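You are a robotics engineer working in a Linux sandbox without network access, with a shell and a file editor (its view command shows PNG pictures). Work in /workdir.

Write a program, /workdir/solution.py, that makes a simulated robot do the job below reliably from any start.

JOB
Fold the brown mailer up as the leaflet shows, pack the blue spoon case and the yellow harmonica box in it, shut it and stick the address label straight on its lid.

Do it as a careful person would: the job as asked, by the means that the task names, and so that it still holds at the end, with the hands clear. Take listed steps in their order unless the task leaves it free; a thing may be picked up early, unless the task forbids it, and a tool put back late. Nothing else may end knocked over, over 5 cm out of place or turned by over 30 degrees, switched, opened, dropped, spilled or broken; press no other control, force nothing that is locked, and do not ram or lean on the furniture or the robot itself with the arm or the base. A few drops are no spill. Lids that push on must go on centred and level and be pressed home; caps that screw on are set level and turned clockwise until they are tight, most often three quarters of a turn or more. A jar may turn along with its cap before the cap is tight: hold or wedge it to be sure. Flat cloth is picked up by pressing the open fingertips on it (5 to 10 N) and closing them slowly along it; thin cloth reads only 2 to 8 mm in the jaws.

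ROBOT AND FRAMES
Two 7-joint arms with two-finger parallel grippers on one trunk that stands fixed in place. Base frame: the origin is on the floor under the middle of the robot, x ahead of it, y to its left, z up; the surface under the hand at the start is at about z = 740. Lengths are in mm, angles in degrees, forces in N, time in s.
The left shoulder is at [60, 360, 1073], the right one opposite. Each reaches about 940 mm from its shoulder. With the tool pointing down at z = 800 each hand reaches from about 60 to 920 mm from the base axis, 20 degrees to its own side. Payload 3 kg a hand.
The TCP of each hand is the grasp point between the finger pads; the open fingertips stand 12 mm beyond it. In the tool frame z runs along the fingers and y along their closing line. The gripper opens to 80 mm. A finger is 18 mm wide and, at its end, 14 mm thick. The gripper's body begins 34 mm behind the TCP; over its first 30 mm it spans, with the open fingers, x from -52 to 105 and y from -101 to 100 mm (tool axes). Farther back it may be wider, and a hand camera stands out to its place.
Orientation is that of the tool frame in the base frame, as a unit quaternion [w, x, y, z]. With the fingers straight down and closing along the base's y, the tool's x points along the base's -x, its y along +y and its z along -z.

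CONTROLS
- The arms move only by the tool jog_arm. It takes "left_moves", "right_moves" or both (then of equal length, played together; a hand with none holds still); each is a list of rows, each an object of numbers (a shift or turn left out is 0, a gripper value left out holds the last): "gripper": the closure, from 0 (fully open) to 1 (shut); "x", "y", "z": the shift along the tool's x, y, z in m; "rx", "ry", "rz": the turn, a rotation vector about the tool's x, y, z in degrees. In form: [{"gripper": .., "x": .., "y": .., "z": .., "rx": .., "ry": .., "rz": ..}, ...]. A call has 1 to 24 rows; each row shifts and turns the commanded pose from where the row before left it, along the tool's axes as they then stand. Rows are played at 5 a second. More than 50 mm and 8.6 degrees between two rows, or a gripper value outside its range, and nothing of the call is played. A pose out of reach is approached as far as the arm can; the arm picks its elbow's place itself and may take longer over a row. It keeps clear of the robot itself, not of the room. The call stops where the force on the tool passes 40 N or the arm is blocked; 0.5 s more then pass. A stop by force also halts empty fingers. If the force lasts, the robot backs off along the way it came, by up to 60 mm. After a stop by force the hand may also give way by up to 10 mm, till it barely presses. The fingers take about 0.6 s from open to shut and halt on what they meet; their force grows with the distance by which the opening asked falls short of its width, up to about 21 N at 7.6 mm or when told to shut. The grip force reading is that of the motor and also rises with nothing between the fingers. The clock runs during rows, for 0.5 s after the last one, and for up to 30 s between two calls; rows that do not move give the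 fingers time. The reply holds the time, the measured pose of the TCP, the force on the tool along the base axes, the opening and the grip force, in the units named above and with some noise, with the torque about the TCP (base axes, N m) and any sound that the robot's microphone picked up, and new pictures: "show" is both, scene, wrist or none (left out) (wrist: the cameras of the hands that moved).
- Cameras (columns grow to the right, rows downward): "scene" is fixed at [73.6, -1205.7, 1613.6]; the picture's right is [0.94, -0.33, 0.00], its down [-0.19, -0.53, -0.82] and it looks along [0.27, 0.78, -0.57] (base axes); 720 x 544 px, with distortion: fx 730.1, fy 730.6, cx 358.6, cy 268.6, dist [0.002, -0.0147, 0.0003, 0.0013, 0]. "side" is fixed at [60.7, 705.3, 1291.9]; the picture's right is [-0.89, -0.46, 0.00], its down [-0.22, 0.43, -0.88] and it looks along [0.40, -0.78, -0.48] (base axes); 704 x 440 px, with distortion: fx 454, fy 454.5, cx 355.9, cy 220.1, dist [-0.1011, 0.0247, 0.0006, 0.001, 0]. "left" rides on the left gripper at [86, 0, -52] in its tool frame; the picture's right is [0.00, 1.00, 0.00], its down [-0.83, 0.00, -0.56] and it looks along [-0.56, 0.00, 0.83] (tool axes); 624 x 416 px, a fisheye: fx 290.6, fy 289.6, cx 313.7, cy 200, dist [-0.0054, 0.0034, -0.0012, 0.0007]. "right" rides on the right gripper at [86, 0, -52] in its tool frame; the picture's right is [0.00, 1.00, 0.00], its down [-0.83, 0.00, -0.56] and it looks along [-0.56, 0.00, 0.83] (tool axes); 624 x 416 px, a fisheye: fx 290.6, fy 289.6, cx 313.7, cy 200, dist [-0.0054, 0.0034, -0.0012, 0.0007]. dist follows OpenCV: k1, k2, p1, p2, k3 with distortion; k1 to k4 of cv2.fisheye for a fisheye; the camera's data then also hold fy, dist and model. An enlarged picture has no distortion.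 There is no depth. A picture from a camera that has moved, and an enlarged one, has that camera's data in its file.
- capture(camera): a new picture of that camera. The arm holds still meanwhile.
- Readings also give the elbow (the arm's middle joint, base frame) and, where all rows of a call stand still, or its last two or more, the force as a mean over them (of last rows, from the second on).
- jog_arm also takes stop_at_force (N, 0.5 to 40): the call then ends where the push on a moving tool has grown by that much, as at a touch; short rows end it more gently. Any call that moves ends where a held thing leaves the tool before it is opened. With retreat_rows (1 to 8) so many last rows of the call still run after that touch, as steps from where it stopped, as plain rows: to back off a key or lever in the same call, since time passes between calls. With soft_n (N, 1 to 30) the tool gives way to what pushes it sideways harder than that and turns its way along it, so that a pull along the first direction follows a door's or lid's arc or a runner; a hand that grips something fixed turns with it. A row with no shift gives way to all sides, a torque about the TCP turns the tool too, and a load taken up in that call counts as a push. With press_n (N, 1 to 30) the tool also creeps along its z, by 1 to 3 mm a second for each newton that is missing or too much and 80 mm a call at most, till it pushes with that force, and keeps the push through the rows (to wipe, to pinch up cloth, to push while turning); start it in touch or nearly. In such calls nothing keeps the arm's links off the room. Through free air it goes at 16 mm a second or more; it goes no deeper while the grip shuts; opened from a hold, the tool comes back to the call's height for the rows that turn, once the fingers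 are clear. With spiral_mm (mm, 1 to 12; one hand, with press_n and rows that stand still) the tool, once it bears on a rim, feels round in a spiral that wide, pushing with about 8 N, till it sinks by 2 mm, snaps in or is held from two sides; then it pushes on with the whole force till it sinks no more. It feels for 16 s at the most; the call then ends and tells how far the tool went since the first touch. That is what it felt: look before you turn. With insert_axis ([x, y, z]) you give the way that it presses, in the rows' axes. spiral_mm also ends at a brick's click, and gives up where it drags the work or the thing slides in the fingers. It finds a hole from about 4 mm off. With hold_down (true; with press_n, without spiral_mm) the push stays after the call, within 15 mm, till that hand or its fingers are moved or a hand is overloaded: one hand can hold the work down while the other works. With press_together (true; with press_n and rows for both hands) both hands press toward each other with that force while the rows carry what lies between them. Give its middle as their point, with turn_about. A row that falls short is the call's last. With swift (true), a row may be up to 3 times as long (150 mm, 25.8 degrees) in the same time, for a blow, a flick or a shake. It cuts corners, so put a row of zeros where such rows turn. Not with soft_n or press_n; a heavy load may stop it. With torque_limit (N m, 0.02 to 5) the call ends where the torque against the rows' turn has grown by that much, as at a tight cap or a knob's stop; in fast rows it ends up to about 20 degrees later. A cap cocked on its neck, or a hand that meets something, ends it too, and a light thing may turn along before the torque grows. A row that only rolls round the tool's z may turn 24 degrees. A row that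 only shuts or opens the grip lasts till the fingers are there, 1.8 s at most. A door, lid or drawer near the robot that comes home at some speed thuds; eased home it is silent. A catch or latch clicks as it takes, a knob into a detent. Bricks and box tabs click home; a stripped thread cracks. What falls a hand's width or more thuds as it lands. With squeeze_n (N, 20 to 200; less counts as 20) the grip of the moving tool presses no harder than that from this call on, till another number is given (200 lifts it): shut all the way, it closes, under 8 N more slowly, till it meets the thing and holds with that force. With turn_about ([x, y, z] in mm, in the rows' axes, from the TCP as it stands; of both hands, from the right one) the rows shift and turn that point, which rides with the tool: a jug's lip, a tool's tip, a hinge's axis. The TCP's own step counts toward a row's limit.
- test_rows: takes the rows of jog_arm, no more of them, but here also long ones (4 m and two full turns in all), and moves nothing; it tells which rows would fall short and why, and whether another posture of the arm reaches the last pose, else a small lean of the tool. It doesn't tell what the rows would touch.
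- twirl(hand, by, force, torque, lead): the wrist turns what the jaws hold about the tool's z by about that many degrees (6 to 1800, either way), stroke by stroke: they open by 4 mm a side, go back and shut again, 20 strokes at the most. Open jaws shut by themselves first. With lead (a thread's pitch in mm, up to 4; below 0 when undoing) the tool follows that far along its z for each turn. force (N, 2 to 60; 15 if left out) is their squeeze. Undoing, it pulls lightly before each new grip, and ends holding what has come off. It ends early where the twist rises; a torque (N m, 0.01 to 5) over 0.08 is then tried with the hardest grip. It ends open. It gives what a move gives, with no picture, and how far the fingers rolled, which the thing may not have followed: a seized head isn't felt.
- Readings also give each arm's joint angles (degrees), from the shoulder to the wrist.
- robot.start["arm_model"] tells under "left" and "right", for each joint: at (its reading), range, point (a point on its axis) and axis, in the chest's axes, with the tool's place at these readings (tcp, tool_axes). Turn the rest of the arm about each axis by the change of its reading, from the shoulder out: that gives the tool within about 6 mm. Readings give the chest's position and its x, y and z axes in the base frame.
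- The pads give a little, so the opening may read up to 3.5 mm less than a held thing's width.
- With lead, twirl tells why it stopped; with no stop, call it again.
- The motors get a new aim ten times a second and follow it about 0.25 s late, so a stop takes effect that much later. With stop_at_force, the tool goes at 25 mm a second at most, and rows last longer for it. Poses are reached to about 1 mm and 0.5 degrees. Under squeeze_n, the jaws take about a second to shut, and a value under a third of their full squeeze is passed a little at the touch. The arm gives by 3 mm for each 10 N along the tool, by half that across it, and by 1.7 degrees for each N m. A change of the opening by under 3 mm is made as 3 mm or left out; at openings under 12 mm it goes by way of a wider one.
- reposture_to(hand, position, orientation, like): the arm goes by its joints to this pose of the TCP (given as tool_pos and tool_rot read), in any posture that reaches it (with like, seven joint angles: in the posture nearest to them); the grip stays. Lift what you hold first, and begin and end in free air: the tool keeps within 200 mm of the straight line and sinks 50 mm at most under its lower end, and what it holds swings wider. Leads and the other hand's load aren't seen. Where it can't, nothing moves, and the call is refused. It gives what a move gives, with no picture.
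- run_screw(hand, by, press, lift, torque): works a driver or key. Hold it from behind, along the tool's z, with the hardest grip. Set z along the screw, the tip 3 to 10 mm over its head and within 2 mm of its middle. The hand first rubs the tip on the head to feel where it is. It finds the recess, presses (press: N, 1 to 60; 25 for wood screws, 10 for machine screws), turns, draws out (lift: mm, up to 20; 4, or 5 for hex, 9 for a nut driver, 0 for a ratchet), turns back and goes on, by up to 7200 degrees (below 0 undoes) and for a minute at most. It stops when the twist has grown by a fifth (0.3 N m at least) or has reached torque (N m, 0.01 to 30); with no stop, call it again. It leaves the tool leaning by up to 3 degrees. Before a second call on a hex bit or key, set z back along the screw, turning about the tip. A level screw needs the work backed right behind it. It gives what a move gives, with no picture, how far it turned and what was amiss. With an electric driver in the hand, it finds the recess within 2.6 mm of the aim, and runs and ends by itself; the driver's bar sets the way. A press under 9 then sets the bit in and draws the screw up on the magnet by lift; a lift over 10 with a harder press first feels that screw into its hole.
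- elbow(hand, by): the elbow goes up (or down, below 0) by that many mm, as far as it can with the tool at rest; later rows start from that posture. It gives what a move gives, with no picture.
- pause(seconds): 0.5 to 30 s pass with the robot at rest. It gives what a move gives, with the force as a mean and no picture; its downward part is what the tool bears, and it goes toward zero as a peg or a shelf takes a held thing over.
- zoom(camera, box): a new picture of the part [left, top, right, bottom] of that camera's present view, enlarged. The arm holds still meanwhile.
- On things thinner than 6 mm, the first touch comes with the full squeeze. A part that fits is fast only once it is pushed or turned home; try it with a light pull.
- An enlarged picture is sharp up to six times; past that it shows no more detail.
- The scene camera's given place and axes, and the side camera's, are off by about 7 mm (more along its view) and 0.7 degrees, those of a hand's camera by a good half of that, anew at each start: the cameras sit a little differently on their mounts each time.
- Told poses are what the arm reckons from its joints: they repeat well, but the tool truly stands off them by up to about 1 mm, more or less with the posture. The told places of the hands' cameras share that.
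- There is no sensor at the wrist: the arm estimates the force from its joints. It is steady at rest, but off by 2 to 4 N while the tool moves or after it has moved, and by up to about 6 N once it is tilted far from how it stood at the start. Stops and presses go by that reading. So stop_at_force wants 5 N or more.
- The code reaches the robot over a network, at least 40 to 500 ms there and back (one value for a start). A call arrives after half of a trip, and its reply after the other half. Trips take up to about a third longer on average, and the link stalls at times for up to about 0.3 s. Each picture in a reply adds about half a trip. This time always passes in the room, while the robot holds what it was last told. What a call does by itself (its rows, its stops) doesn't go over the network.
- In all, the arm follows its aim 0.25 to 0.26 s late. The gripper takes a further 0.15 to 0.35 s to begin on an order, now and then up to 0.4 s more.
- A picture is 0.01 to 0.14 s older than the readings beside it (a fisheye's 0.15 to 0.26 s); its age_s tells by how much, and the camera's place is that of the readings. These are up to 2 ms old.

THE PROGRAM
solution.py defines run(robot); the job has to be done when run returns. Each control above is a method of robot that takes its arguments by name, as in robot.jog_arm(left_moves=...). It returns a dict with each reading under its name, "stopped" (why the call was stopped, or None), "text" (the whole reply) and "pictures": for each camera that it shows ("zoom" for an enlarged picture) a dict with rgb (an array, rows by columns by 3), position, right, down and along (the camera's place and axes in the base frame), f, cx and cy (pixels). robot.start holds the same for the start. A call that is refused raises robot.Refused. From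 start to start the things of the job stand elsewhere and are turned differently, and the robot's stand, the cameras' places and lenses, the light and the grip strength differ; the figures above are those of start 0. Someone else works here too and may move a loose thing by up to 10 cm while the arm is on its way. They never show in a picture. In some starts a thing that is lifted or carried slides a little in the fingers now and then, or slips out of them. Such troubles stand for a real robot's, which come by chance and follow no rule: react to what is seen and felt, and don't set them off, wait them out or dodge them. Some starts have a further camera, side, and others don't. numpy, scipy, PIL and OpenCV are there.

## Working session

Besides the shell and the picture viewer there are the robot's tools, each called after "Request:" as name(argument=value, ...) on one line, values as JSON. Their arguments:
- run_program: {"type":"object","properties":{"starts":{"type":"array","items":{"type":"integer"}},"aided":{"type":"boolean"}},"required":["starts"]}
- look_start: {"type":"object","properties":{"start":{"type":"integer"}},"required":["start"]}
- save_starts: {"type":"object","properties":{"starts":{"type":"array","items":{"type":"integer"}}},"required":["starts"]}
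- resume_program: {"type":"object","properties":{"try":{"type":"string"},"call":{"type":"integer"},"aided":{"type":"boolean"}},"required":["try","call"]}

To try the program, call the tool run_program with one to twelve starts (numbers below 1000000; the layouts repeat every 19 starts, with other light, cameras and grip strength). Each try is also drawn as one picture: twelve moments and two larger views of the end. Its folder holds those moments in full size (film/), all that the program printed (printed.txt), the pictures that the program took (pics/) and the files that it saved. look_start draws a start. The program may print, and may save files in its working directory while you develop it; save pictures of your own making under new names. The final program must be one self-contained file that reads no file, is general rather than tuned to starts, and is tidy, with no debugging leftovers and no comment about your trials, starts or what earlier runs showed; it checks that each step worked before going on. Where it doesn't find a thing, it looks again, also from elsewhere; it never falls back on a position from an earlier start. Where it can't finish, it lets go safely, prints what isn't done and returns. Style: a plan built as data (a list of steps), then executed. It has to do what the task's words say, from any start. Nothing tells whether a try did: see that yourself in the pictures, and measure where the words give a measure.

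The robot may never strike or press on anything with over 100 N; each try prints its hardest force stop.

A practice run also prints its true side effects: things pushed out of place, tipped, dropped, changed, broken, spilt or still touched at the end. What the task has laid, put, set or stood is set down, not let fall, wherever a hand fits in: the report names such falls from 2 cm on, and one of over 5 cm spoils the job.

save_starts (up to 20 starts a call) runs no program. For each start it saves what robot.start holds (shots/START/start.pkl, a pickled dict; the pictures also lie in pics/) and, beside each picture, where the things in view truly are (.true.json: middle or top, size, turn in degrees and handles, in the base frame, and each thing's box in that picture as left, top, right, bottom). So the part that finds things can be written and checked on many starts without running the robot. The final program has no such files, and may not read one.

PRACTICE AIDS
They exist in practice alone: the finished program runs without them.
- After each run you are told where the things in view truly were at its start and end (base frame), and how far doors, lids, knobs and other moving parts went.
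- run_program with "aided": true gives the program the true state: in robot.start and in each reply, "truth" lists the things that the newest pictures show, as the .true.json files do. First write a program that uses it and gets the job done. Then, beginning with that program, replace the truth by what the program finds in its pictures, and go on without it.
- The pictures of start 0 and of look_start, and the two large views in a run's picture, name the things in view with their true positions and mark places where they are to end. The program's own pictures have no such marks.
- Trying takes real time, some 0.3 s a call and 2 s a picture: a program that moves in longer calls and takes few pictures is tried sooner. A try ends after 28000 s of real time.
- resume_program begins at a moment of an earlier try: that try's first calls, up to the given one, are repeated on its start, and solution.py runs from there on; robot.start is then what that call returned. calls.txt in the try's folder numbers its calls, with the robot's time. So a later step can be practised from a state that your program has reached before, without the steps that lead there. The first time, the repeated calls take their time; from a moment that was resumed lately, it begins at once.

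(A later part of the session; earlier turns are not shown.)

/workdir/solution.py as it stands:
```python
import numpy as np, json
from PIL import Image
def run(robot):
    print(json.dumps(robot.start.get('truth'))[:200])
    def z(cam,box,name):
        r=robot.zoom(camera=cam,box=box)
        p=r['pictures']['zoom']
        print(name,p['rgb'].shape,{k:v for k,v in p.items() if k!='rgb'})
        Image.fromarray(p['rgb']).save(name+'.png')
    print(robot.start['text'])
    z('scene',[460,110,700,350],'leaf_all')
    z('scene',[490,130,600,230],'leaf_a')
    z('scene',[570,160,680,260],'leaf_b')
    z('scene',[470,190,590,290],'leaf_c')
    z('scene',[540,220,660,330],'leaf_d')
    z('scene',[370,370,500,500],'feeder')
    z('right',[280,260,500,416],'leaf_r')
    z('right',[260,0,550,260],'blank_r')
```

View /tmp/leaf.png

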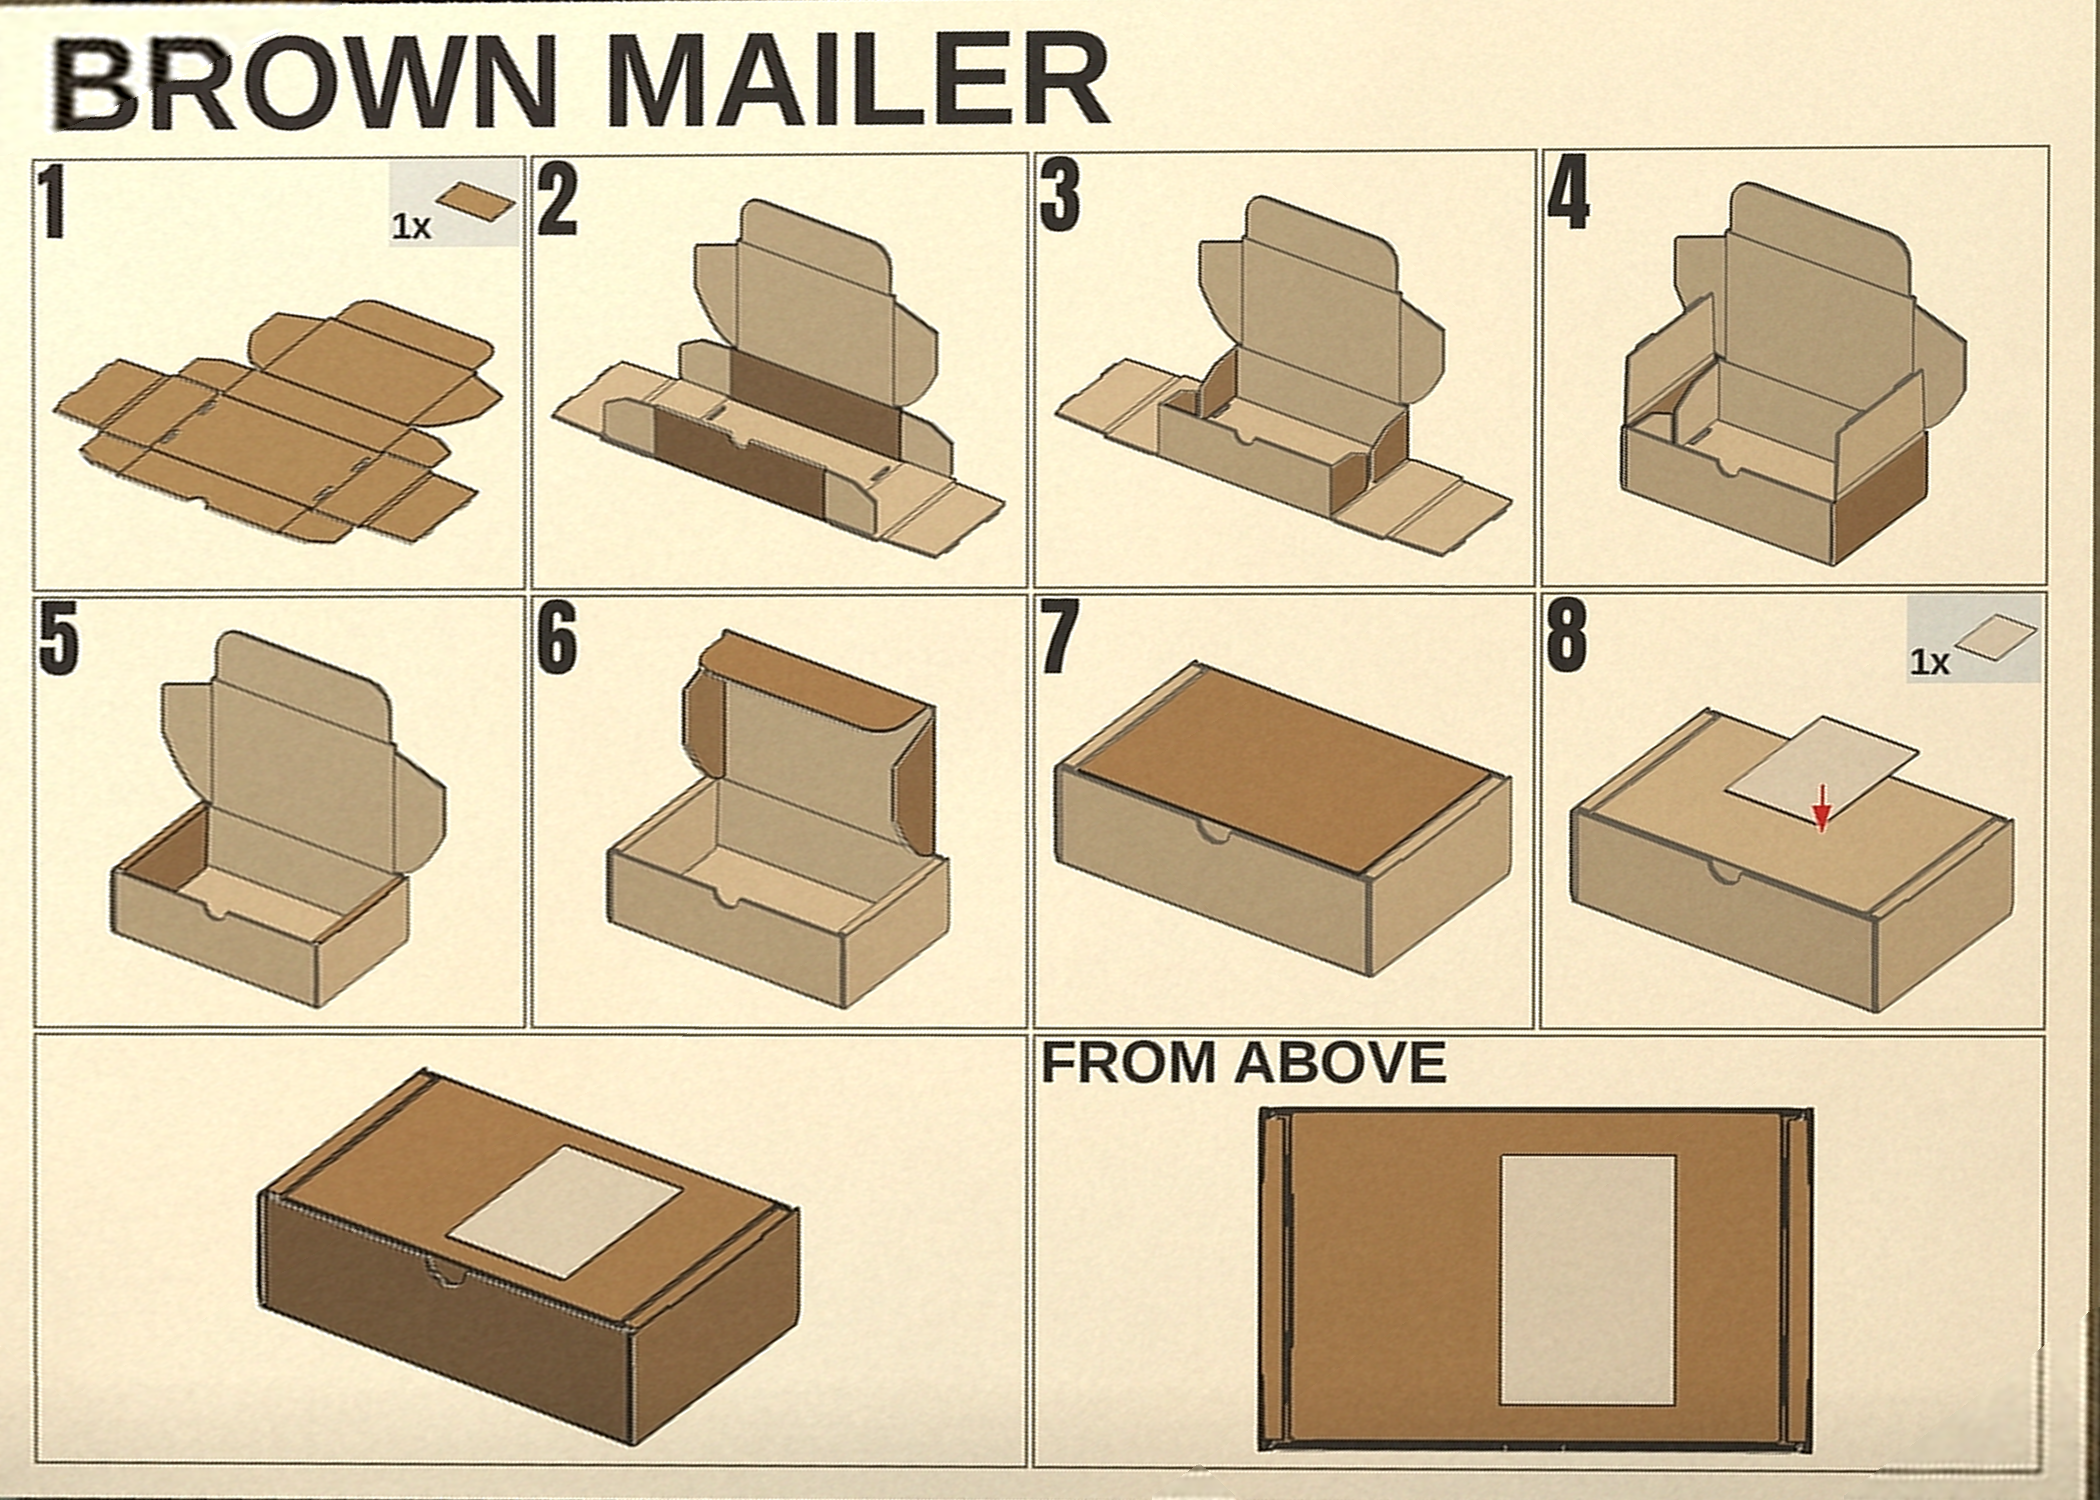

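```bash
cd /workdir; pip list 2>/dev/null | head -50; which gcc g++ cc; mkdir -p dev; cat > dev/base.py <<'E'
import numpy as np, json, cv2, math
from PIL import Image
from scipy.spatial.transform import Rotation as Rot
np.set_printoptions(precision=1, suppress=True, linewidth=160)
HANDS=('left','right')
def unit(v):
    v=np.asarray(v,float); return v/np.linalg.norm(v)
def rot(axis,deg): return Rot.from_rotvec(unit(axis)*math.radians(deg)).as_matrix()
def frame(z,y):
    z=unit(z); y=np.asarray(y,float); y=unit(y-z*(y@z)); return np.column_stack([np.cross(y,z),y,z])
def quat(q): return Rot.from_quat([q[1],q[2],q[3],q[0]]).as_matrix()
DOWN=frame([0,0,-1],[0,1,0])
class Rig:
    def __init__(s,robot):
        s.robot=robot; s.last=robot.start; s.n=0; s.truth={}
        s.cmd={h:s.pose(h) for h in HANDS}
        s.note(robot.start)
    def note(s,r):
        s.last=r
        t=r.get('truth')
        if t:
            if isinstance(t,dict): t=t.get('things',t)
            for x in t: s.truth[x['name']]=x
        return r
    def pose(s,h): return np.array(s.last[h+'_tool_pos'],float),quat(s.last[h+'_tool_rot'])
    def force(s,h): return np.array(s.last[h+'_contact_force'],float)
    def go(s,step=45.,turn=8.,**kw):
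        """paths: left=[(p,R,grip)], right=[...]"""
        paths={h:kw.pop(h) for h in HANDS if kw.get(h) is not None}
        for h in HANDS: kw.pop(h,None)
        n=max(len(p) for p in paths.values())
        cur={h:s.cmd[h] for h in paths}; poses={h:[] for h in paths}
        for i in range(n):
            tg={}; k=1
            for h,p in paths.items():
                w=p[min(i,len(p)-1)]
                P=cur[h][0] if w[0] is None else np.asarray(w[0],float); R=cur[h][1] if w[1] is None else w[1]
                g=w[2] if len(w)>2 else None
                rv=Rot.from_matrix(cur[h][1].T@R).as_rotvec()
                tg[h]=(P,rv,g)
                k=max(k,math.ceil(np.linalg.norm(P-cur[h][0])/step-1e-6),math.ceil(math.degrees(np.linalg.norm(rv))/turn-1e-6))
            for h,(P,rv,g) in tg.items():
                p0,R0=cur[h]
                for j in range(1,k+1): poses[h].append((p0+(P-p0)*j/k,R0@Rot.from_rotvec(rv*j/k).as_matrix(),g))
                cur[h]=poses[h][-1][:2]
        N=len(next(iter(poses.values())))
        for a in range(0,N,24):
            args={}
            for h in paths:
                p0,R0=s.cmd[h]; rows=[]
                for P,R,g in poses[h][a:a+24]:
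                    d=R0.T@(P-p0)/1000; rv=np.degrees(Rot.from_matrix(R0.T@R).as_rotvec())
                    row=dict(x=d[0],y=d[1],z=d[2],rx=rv[0],ry=rv[1],rz=rv[2]); row={k:float(v) for k,v in row.items()}
                    if g is not None: row['gripper']=float(np.clip(1-g/80,0,1))
                    rows.append(row); p0,R0=P,R
                args[h+'_moves']=rows; s.cmd[h]=(p0,R0)
            r=s.note(s.robot.jog_arm(**args,**kw)); s.n+=1
            if r['stopped'] or 'press_n' in kw or 'soft_n' in kw:
                if r['stopped']: print('  STOP',r['stopped'])
                for h in paths: s.cmd[h]=s.pose(h)
                if r['stopped']: break
        return r
    def shot(s,cam,name=None):
        r=s.robot.capture(camera=cam); s.note(r if 'left_tool_pos' in r else {**s.last,**r}); s.n+=1
        p=r['pictures'][cam]
        if name: save(p,name)
        return p
    def zoom(s,cam,box,name=None):
        r=s.robot.zoom(camera=cam,box=[int(b) for b in box]); s.note(r if 'left_tool_pos' in r else {**s.last,**r}); s.n+=1
        p=r['pictures']['zoom']
        if name: save(p,name)
        return p
    def say(s,tag=''):
        o=f'[{s.n}] {tag} t={s.last["time"]:.1f}'
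        for h in HANDS:
            o+=f' | {h[0]} {s.pose(h)[0]} err {s.pose(h)[0]-s.cmd[h][0]} F {s.force(h)} w {s.last[h+"_width"]}'
        print(o)
    def angles(s):
        print('     ',{k.replace('brown mailer ',''):v['now'] for k,v in s.truth.items() if 'now' in v}, {k:s.truth['brown mailer'][k] for k in ('centre','yaw','tilt')})
def save(p,name):
    Image.fromarray(p['rgb']).save(name+'.png')
    json.dump({k:(v.tolist() if hasattr(v,'tolist') else v) for k,v in p.items() if k!='rgb'},open(name+'.json','w'))
def project(c,P):
    d=np.asarray(P,float)-np.asarray(c['position'])
    x,y,z=d@np.asarray(c['right']),d@np.asarray(c['down']),d@np.asarray(c['along'])
    k=c.get('dist'); m=c.get('model')
    if m=='fisheye':
        r=np.hypot(x,y)+1e-9; t=np.arctan2(r,z); t2=t*t
        td=t*(1+t2*(k[0]+t2*(k[1]+t2*(k[2]+t2*k[3])))); a,b=x/r*td,y/r*td
    else:
        z=np.maximum(z,1e-3); a,b=x/z,y/z
        if m=='radial':
            r2=np.minimum(a*a+b*b,2); g=1+r2*(k[0]+r2*(k[1]+r2*k[4]))
            a,b=a*g+2*k[2]*a*b+k[3]*(r2+2*a*a),b*g+k[2]*(r2+2*b*b)+2*k[3]*a*b
    return np.stack([c['cx']+c['f']*a,c['cy']+c.get('fy',c['f'])*b],-1)
E
cat > dev/e1.py <<'E'
def run(robot):
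    g=Rig(robot)
    print(type(robot.start['truth']), str(robot.start['truth'])[:300])
    m=g.truth['brown mailer']; c=np.array(m['centre']); Rb=rot([0,0,1],m['yaw'])
    B=lambda u,v,z: np.array([c[0],c[1],740])+Rb@[u,v,z]
    g.go(left=[([450,400,1050],None)]); g.say()
    Rt=Rb@rot([0,0,1],90)@DOWN@rot([0,1,0],25)
    k=0
    for (u,v) in [(0,0),(120,0),(-100,0),(0,170)]:
        cam=B(u,v-30,260)
        g.go(right=[(cam-Rt@[86,0,-52],Rt)]); g.say()
        p=g.shot('right',f'top{k}')
        g.zoom('right',[190,30,440,280],f'topz{k}')
        k+=1
    print(g.last['text'])
    g.go(right=[(None,None,0)]*5); g.shot('right','closed'); g.say()
    # the right hand seen by the left hand's camera
    g.go(right=[([480,-50,900],DOWN,40)]); g.say()
    g.shot('scene','sc'); p=g.shot('side','sd')
    for cam,pp in (('scene',robot.start['pictures']['scene']),('side',p)):
        q=project(pp,[480,-50,930]); 
        g.zoom(cam,[q[0]-80,q[1]-70,q[0]+80,q[1]+50],'hand_'+cam)
        q=project(pp,[480,-50,905]); 
        g.zoom(cam,[q[0]-35,q[1]-25,q[0]+35,q[1]+25],'fing_'+cam)
    g.go(right=[([480,-50,900],rot([0,0,1],-70)@DOWN,40)]); g.say()
    for cam,pp in (('scene',robot.start['pictures']['scene']),('side',p)):
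        q=project(pp,[480,-50,930]); 
        g.zoom(cam,[q[0]-80,q[1]-70,q[0]+80,q[1]+50],'hand2_'+cam)
        q=project(pp,[480,-50,905]); 
        g.zoom(cam,[q[0]-35,q[1]-25,q[0]+35,q[1]+25],'fing2_'+cam)
    q=project(p,[430,-510,790]); g.zoom('side',[q[0]-45,q[1]-35,q[0]+45,q[1]+35],'feeder_side')
E
cat dev/base.py dev/e1.py > solution.py
```

```text
which: no gcc in (/usr/local/sbin:/usr/local/bin:/usr/sbin:/usr/bin:/sbin:/bin)
which: no g++ in (/usr/local/sbin:/usr/local/bin:/usr/sbin:/usr/bin:/sbin:/bin)
which: no cc in (/usr/local/sbin:/usr/local/bin:/usr/sbin:/usr/bin:/sbin:/bin)
```

Request:
run_program(starts=[0], aided=true)

```text
start 0: the program ran to its end; ended at 31 s after 28 calls; force stops 0; side effects: none; picture: runs/003_start0/film.png
truly, at the start (base frame, mm): brown mailer middle [456.0, -198.0, 741.0], turned -41.0 degrees; blue spoon case middle [379.0, 305.0, 756.0], turned -179.0 degrees; brown mailer inside top [458.0, -195.0, 743.0], turned -41.0 degrees; yellow harmonica box middle [376.0, 217.0, 757.0], turned 174.0 degrees; address label middle [411.0, -522.0, 815.0], turned -59.0 degrees; brown mailer left lid wing middle [493.0, 18.0, 741.0], turned to 0.0 degrees (shut 90.0, open 0.0); brown mailer front wall middle [394.0, -268.0, 741.0], turned to 0.0 degrees (shut 90.0, open 0.0); brown mailer right front ear middle [492.0, -352.0, 741.0], turned to -0.0 degrees (shut 90.0, open 0.0); brown mailer tuck flap middle [636.0, 8.0, 741.0], turned to -0.0 degrees (shut 90.0, open 0.0); label feeder middle [442.0, -503.0, 777.0], turned -59.0 degrees; brown mailer lid middle [578.0, -58.0, 741.0], turned to 0.0 degrees (shut 90.0, open 0.0); brown mailer right outer wall middle [556.0, -285.0, 741.0],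 turned to 0.0 degrees (shut 90.0, open 0.0); brown mailer left back ear middle [420.0, -44.0, 741.0], turned to 0.0 degrees (shut 90.0, open 0.0); brown mailer right wall top middle [581.0, -307.0, 741.0], turned to 0.0 degrees (shut 90.0, open 0.0); sold tray middle [378.0, 261.0, 745.0], turned 178.0 degrees; brown mailer right inner wall middle [605.0, -328.0, 741.0], turned to 0.0 degrees (shut 90.0, open 0.0)
truly, at the end (base frame, mm): brown mailer middle [456.0, -198.0, 741.0], turned -41.0 degrees; blue spoon case middle [379.0, 305.0, 756.0], turned -179.0 degrees; brown mailer inside top [458.0, -195.0, 743.0], turned -41.0 degrees; yellow harmonica box middle [376.0, 217.0, 757.0], turned 174.0 degrees; address label middle [411.0, -522.0, 815.0], turned -59.0 degrees; brown mailer left back ear middle [420.0, -44.0, 741.0], turned to 0.0 degrees (shut 90.0, open 0.0); brown mailer left lid wing middle [493.0, 18.0, 741.0], turned to 0.0 degrees (shut 90.0, open 0.0); brown mailer back wall middle [517.0, -127.0, 741.0], turned to -0.0 degrees (shut 90.0, open 0.0); brown mailer lid middle [578.0, -58.0, 741.0], turned to 0.0 degrees (shut 90.0, open 0.0); brown mailer left outer wall middle [356.0, -110.0, 741.0], turned to 0.0 degrees (shut 90.0, open 0.0); brown mailer left wall top middle [331.0, -88.0, 741.0], turned to 0.0 degrees (shut 90.0, open 0.0); brown mailer tuck flap middle [636.0, 8.0, 741.0], turned to -0.0 degrees (shut 90.0, open 0.0); brown mailer left inner wall middle [307.0, -67.0, 741.0], turned to 0.0 degrees (shut 90.0, open 0.0); brown mailer right lid wing middle [665.0, -132.0, 741.0], turned to 0.0 degrees (shut 90.0, open 0.0); brown mailer right back ear middle [613.0, -213.0, 741.0], turned to 0.0 degrees (shut 90.0, open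 0.0); brown mailer left front ear middle [298.0, -182.0, 741.0], turned to -0.0 degrees (shut 90.0, open 0.0)
truly, parts that move: brown mailer left lid wing turns from 90 (shut) to 0 (open) degrees: 0 at the start, 0 to 0 on the way, 0 at the end; brown mailer front wall turns from 90 (shut) to 0 (open) degrees: 0 at the start, 0 to 0 on the way, 0 at the end; brown mailer right front ear turns from 90 (shut) to 0 (open) degrees: -0 at the start, -0 to -0 on the way, -0 at the end; brown mailer tuck flap turns from 90 (shut) to 0 (open) degrees: -0 at the start, -0 to -0 on the way, -0 at the end; brown mailer lid turns from 90 (shut) to 0 (open) degrees: 0 at the start, 0 to 0 on the way, 0 at the end; brown mailer right outer wall turns from 90 (shut) to 0 (open) degrees: 0 at the start, 0 to 0 on the way, 0 at the end; brown mailer left back ear turns from 90 (shut) to 0 (open) degrees: 0 at the start, 0 to 0 on the way, 0 at the end; brown mailer right wall top turns from 90 (shut) to 0 (open) degrees: 0 at the start, 0 to 0 on the way, 0 at the end
<class 'list'> [{'name': 'brown mailer', 'centre': [456.0, -198.0, 741.0], 'size': [206.0, 128.0, 3.0], 'yaw': -41.0, 'tilt': 0, 'foot_top_z': [740.0, 743.0]}, {'name': 'blue spoon case', 'centre': [379.0, 305.0, 756.0], 'size': [120.0, 42.0, 22.0], 'yaw': -179.0, 'tilt': 0, 'foot_top_z': [745.0, 767.0]}, {'name':
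[1]  t=2.1 | l [ 449.5  400.1 1049.6] err [-0.5  0.1 -0.4] F [ 0.2 -2.1 -0.4] w 80.0 | r [ 429.7 -318.9 1071.3] err [ 0.2  0.  -0.3] F [-0.1  1.1 -0.3] w 80.0
[2]  t=4.3 | l [ 449.6  400.2 1049.8] err [-0.4  0.2 -0.2] F [ 1.4 -1.4 -0.7] w 80.0 | r [ 473.9 -178.3  916.2] err [ 0.9  0.1 -0.3] F [ 0.  -1.2 -0.7] w 80.0
[5]  t=7.7 | l [ 449.5  399.8 1049.9] err [-0.5 -0.2 -0.1] F [ 1.4  0.1 -1. ] w 80.0 | r [ 563.6 -256.4  916.5] err [-0.   0.7 -0. ] F [ 0.   0.8 -1.2] w 80.0
[8]  t=11.4 | l [ 449.7  399.7 1050. ] err [-0.3 -0.3  0. ] F [ 1.8  0.  -1.4] w 80.0 | r [ 397.8 -113.3  916.6] err [ 0.2 -0.5  0.1] F [1.7 0.4 1.1] w 80.0
[11]  t=15.2 | l [ 449.7  399.9 1050.2] err [-0.3 -0.1  0.2] F [ 2.3 -0.9 -2. ] w 80.0 | r [584.3 -50.1 917.3] err [-0.3  0.   0.8] F [ 0.5  1.8 -1.3] w 80.0
2.03 times; it has an f, cx and cy of its own
[15]  t=19.1 | l [ 449.6  399.9 1050.2] err [-0.4 -0.1  0.2] F [ 2.3 -0.7 -1.8] w 80.0 | r [584.2 -50.2 917.2] err [-0.4 -0.1  0.7] F [ 0.4  1.6 -1.3] w 0.0
[16]  t=21.9 | l [ 449.8  399.9 1050.1] err [-0.2 -0.1  0.1] F [ 2.6 -1.1 -1.6] w 80.0 | r [479.6 -49.7 900.1] err [-0.4  0.3  0.1] F [ 0.4  0.3 -0.2] w 40.0
[23]  t=28.0 | l [ 449.6  399.9 1050.3] err [-0.4 -0.1  0.3] F [ 2.7 -0.8 -1.2] w 80.0 | r [479.9 -50.4 900.4] err [-0.1 -0.4  0.4] F [-0.2 -0.1  0.1] w 40.0
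```

```bash
cd /workdir; cat > dev/mont.py <<'E'
import sys,cv2,numpy as np
def mont(files,out,cols=2,w=700,label=True):
    ims=[]
    for f in files:
        im=cv2.imread(f)
        if im is None: continue
        h=int(im.shape[0]*w/im.shape[1]); im=cv2.resize(im,(w,h),interpolation=cv2.INTER_AREA if w<im.shape[1] else cv2.INTER_CUBIC)
        if label:
            t=f.split('/')[-1][:-4]; cv2.putText(im,t,(4,16),0,.55,(0,0,0),3); cv2.putText(im,t,(4,16),0,.55,(0,255,255),1)
        ims.append(im)
    rows=[]
    for i in range(0,len(ims),cols):
        r=ims[i:i+cols]; H=max(x.shape[0] for x in r); row=np.zeros((H,w*cols,3),np.uint8)
        for j,x in enumerate(r): row[:x.shape[0],j*w:(j+1)*w]=x
        rows.append(row)
    cv2.imwrite(out,np.vstack(rows))
if __name__=='__main__':
    mont(sys.argv[3:],'/tmp/v.png',int(sys.argv[1]),int(sys.argv[2]))
E
R=runs/003_start0; python3 dev/mont.py 3 600 $R/hand_scene.png $R/hand_side.png $R/hand2_scene.png $R/fing_scene.png $R/fing_side.png $R/fing2_scene.png $R/fing2_side.png $R/closed.png $R/feeder_side.png
```

```text
(no output)
```

View /tmp/v.png

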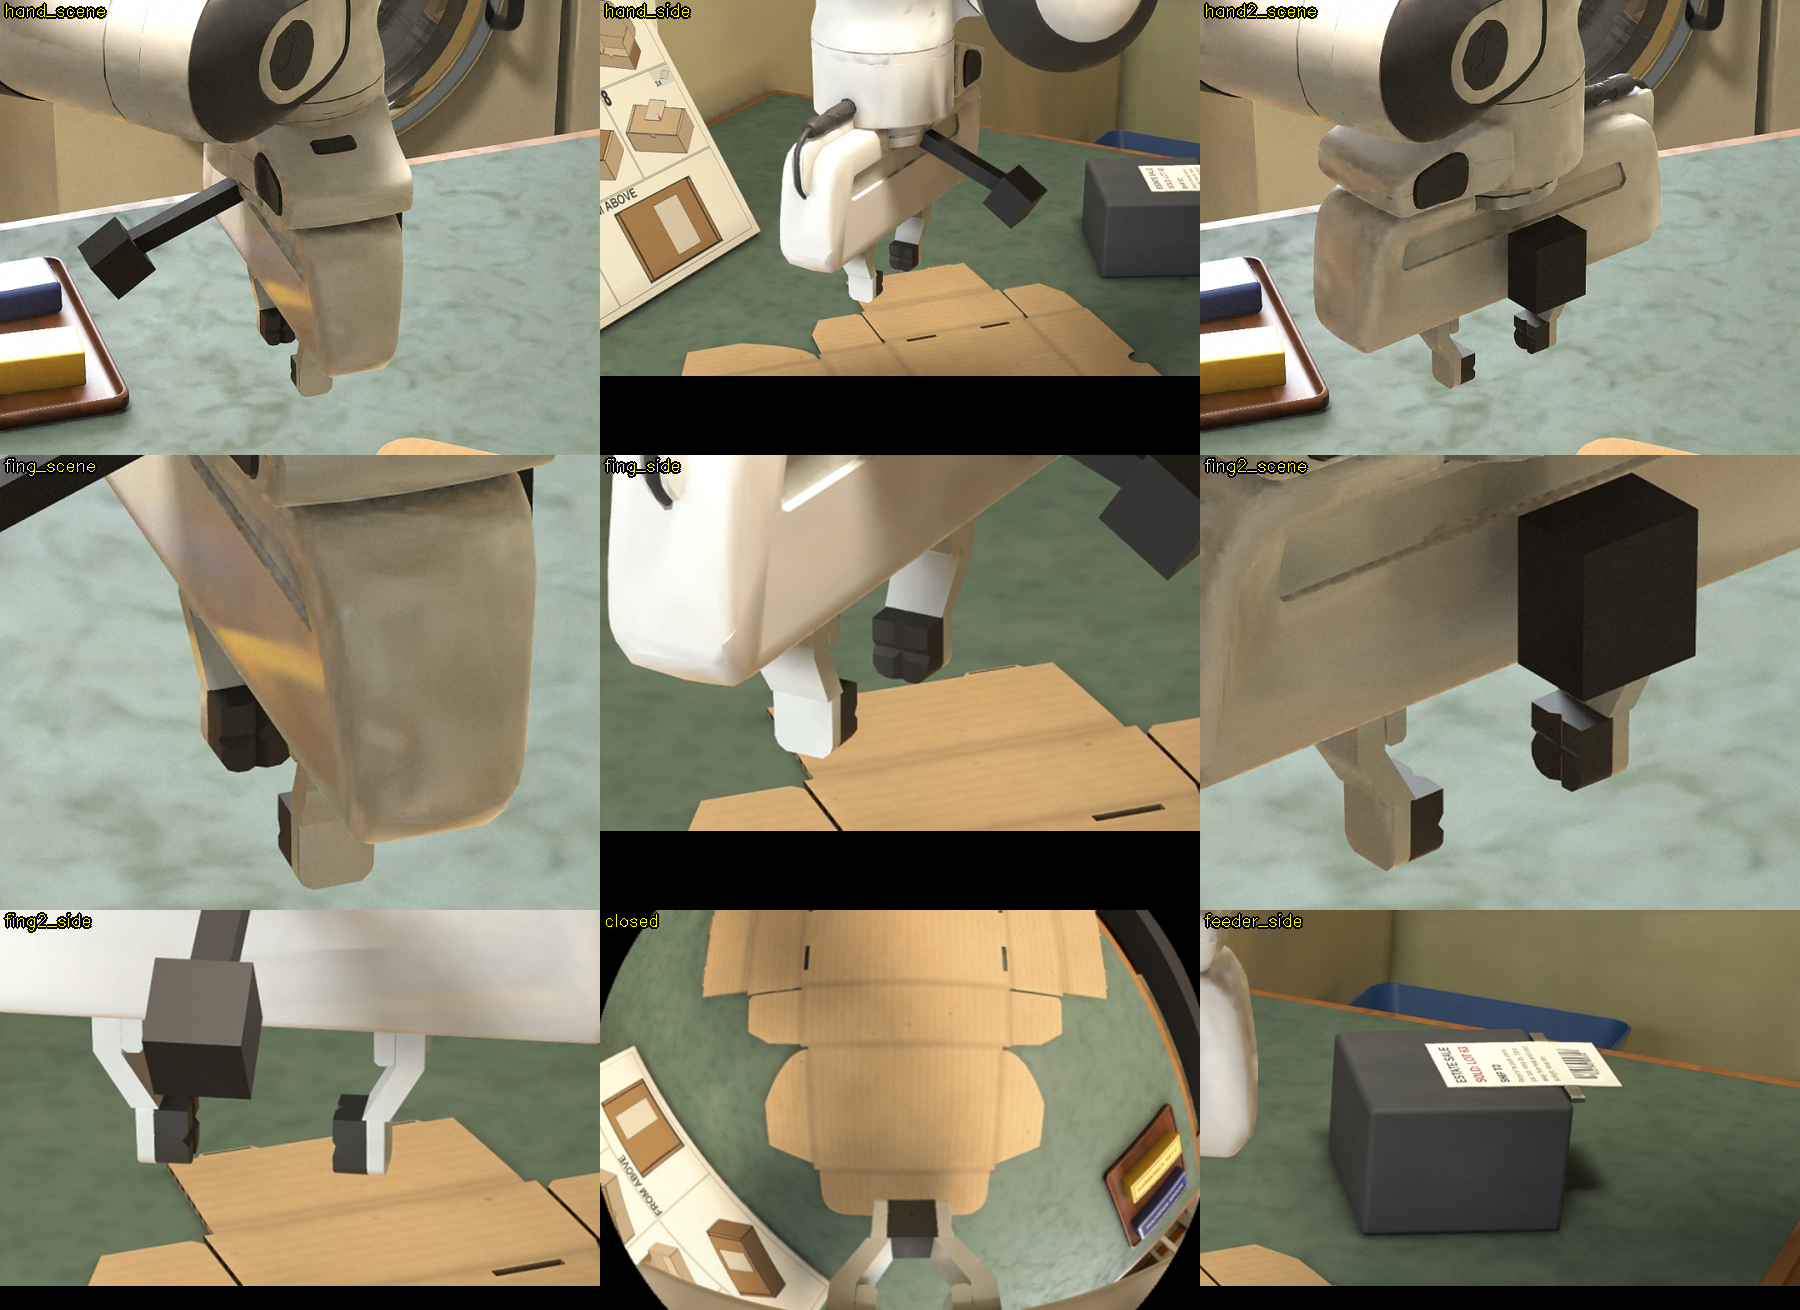

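```bash
cd /workdir; cat > dev/ortho.py <<'E'
import sys; sys.path.insert(0,'/workdir/dev')
from base import *
def load(n):
    c=json.load(open(n+'.json')); c['rgb']=cv2.imread(n+'.png'); return c
def ortho(c,ctr,yaw,z,u0,u1,v0,v1,s):
    U,V=np.meshgrid(np.arange(u0,u1,1/s),np.arange(v1,v0,-1/s))
    P=np.stack([U,V,0*U],-1)@rot([0,0,1],yaw).T+[ctr[0],ctr[1],z]
    q=project(c,P).astype(np.float32)
    return cv2.remap(c['rgb'],q[...,0],q[...,1],cv2.INTER_CUBIC)
def grid(im,u0,u1,v0,v1,s,st=20):
    for u in range(int(math.ceil(u0/st))*st,u1,st):
        x=int((u-u0)*s); cv2.line(im,(x,0),(x,12),(0,255,255)); cv2.putText(im,str(u),(x-12,26),0,.4,(0,255,255))
        for v in range(int(math.ceil(v0/st))*st,v1,st): cv2.circle(im,(x,int((v1-v)*s)),1,(255,0,0),-1)
    for v in range(int(math.ceil(v0/st))*st,v1,st):
        y=int((v1-v)*s); cv2.line(im,(0,y),(12,y),(0,255,255)); cv2.putText(im,str(v),(14,y+4),0,.4,(0,255,255))
    return im
if __name__=='__main__':
    R='runs/003_start0/'
    a=(-20,240,-140,320,3)
    ims=[grid(ortho(load(R+n),[456,-198],-41,742.8,*a),*a) for n in ('top1','top3')]
    cv2.imwrite('/tmp/v.png',np.hstack(ims))
E
python3 dev/ortho.py; python3 - <<'E'
import json,glob,numpy as np
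acc={}
for s in range(19):
    th={}
    for f in glob.glob(f'/workdir/shots/{s}/pics/*.true.json'):
        for t in json.load(open(f))['things']: th[t['name']]=t
    m=th['brown mailer']; a=np.radians(m['yaw']); R=np.array([[np.cos(a),np.sin(a)],[-np.sin(a),np.cos(a)]])
    for n,t in th.items():
        if 'pivot' in t:
            f=lambda p: R@(np.array(p[:2])-m['centre'][:2])
            acc.setdefault(n,[]).append(np.r_[f(t['centre']),f(t['pivot']),f(t['handles'][0]) if 'handles' in t else [0,0]])
np.set_printoptions(precision=1,suppress=True)
for n,v in acc.items(): print(n,len(v),np.mean(v,0))
E
```

```text
brown mailer left lid wing 15 [-113.9  186.9  -92.1  183.7 -134.1  201. ]
brown mailer front wall 5 [ -0.2 -93.3   0.  -64.1   0.    0. ]
brown mailer right front ear 8 [128.8 -92.  100.1 -94.  151.9 -88. ]
brown mailer tuck flap 13 [ -0.2 273.7  -0.2 247.7  -0.1 291.7]
brown mailer lid 16 [ -0.1 185.4  -0.  122.9   0.    0. ]
brown mailer right outer wall 13 [133.    0.2 103.4   0.    0.    0. ]
brown mailer left back ear 13 [-128.4   92.2  -99.8   94.3 -151.9   88.4]
brown mailer right wall top 11 [166.    0.2 162.3   0.    0.    0. ]
brown mailer right inner wall 11 [198.1   0.3 169.2   0.2 219.4   0.3]
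brown mailer right back ear 17 [128.5  92.4  99.9  94.4 152.   88.5]
brown mailer left inner wall 12 [-198.1    0.3 -169.     0.2 -219.3    0.2]
brown mailer left wall top 10 [-165.7    0.1 -162.2    0.1    0.     0. ]
brown mailer left outer wall 7 [-132.9   -0.  -103.2   -0.2    0.     0. ]
brown mailer right lid wing 13 [113.7 187.1  92.  183.8 133.9 201.2]
brown mailer back wall 11 [-0.  93.6 -0.1 63.9  0.   0. ]
brown mailer left front ear 4 [-127.6  -92.5  -99.4  -94.3 -151.4  -88.4]
```

View /tmp/v.png

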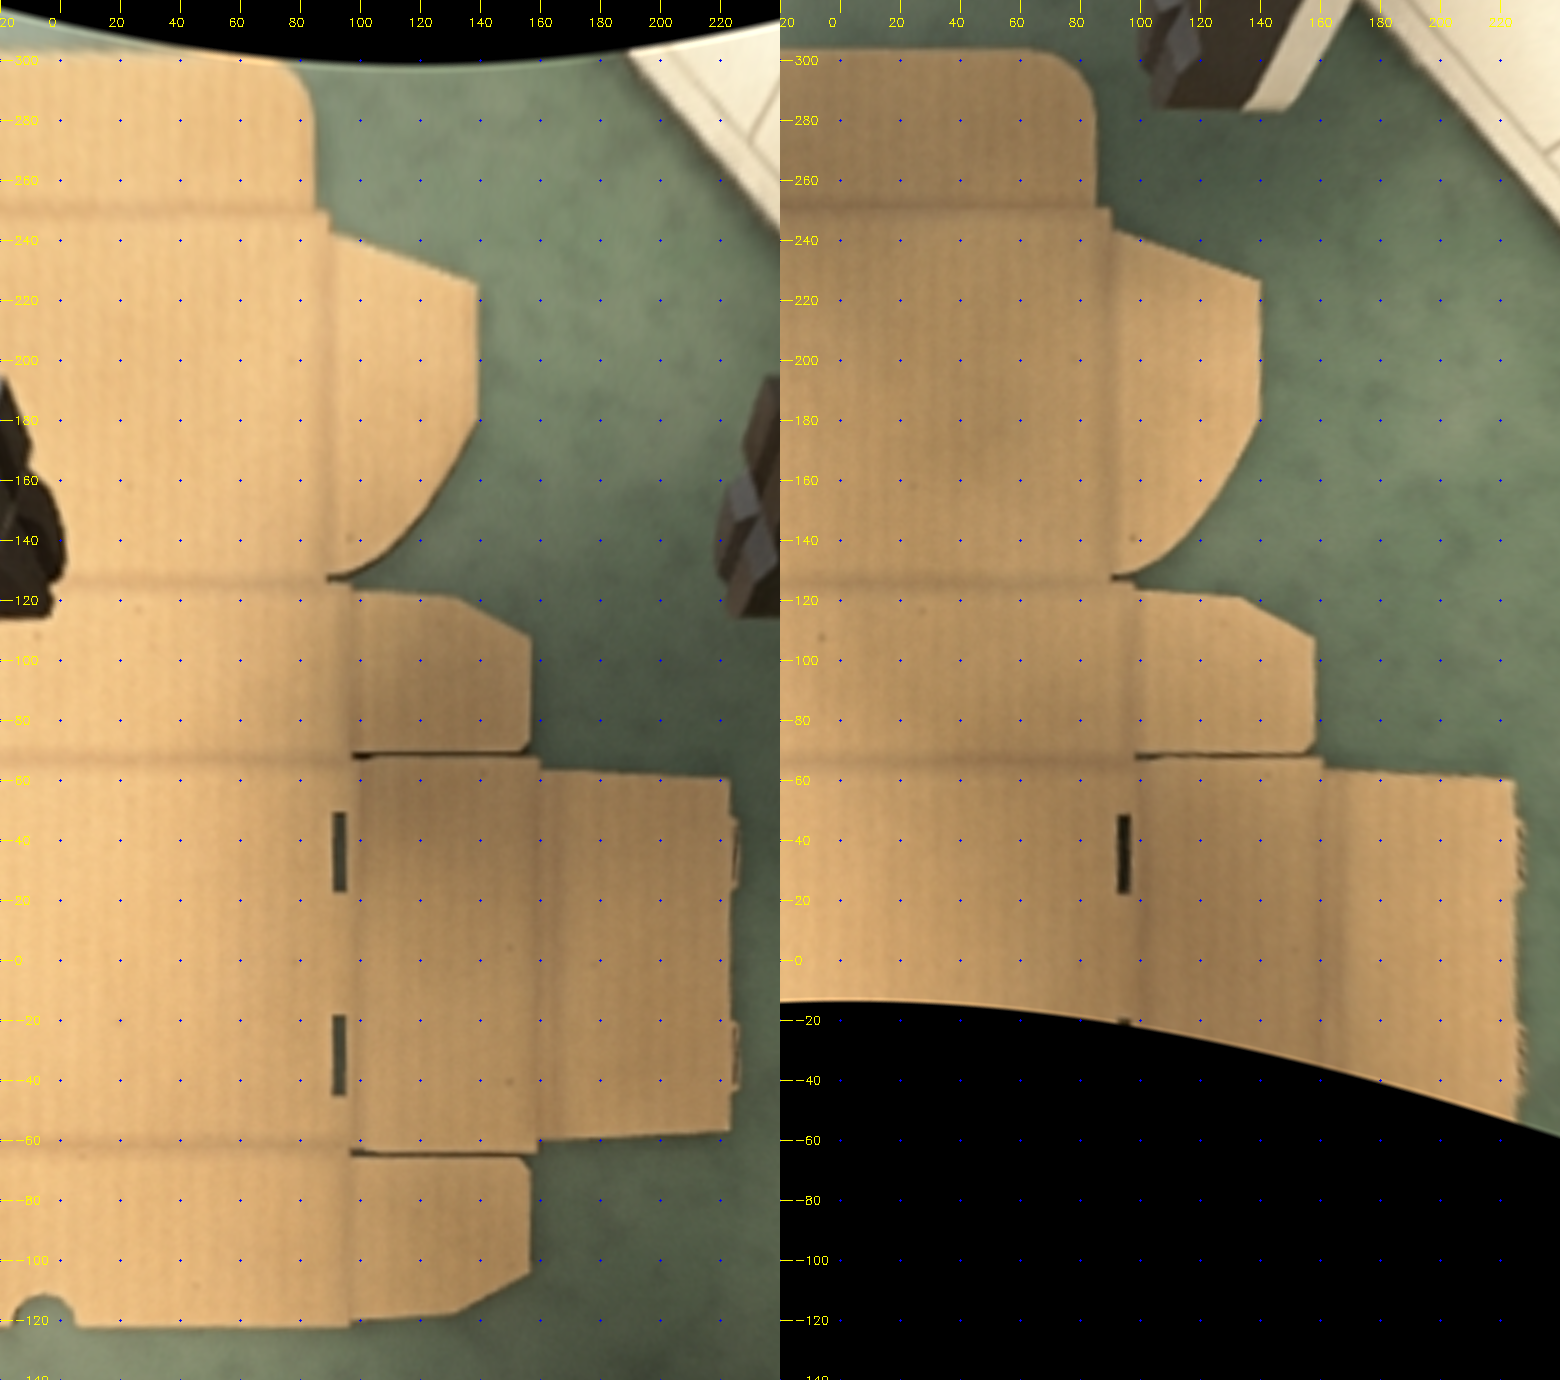

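```bash
cd /workdir; cat > dev/e2.py <<'E'
def run(robot):
    g=Rig(robot)
    m=g.truth['brown mailer']; c=np.array(m['centre']); Rb=rot([0,0,1],m['yaw'])
    B=lambda u,v,z: np.array([c[0],c[1],740])+Rb@[u,v,z]
    Bi=lambda p: Rb.T@(p-[c[0],c[1],740])
    def fr(z,x):
        z=unit(z); x=np.array(x,float); return Rb@frame(z,np.cross(z,x))
    def ang(tag):
        g.say(tag); print('     L',Bi(g.pose('left')[0]),Rb.T@g.force('left'),' R',Bi(g.pose('right')[0]),Rb.T@g.force('right')); g.angles()
    RL=fr([.6,0,-.8],[1,0,0]); RR=fr([0,0,-1],[1,0,0])
    g.go(right=[([400,-350,950],None,0)])
    g.go(left=[(B(-75,10,120),RL,0),(B(-75,10,22),RL,0)]); ang('above')
    r=g.go(left=[(B(-75,10,10),RL,0)],stop_at_force=6); ang('touch'); print(r['text'])
    r=g.go(left=[(None,None)]*3,press_n=18,hold_down=True,insert_axis=list(RL.T@[0,0,-1.])); ang('hold'); print(r['text'][:300])
    g.go(right=[(B(60,-145,100),RR,0),(B(60,-145,18),RR,0)]); ang('r above')
    g.go(right=[(B(60,-145,5),RR,0)],stop_at_force=5); ang('r touch')
    z0=Bi(g.pose('right')[0])[2]
    g.go(right=[(None,None)]*2); ang('still')
    g.go(right=[(B(60,-145,z0+0.7),RR,0)]); ang('r lifted')
    g.go(right=[(B(60,-130,z0+0.7),RR,0)],stop_at_force=6,step=2); ang('r edge')
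    v0=Bi(g.pose('right')[0])[1]
    for th in (0,3,6,10,15,20,30):
        t=math.radians(th)
        g.go(right=[(B(60,v0+1+59*(1-math.cos(t))+th*.05,z0+.7+59*math.sin(t)),RR,0)],step=2); ang(f'arc {th}')
    g.shot('scene'); g.angles()
    q=project(robot.start['pictures']['scene'],B(30,-90,20)); g.zoom('scene',[q[0]-80,q[1]-60,q[0]+80,q[1]+60],'a')
    q=project(robot.start['pictures']['side'],B(30,-90,20)); g.zoom('side',[q[0]-60,q[1]-40,q[0]+60,q[1]+40],'b')
E
cat dev/base.py dev/e2.py > solution.py
```

```text
(no output)
```

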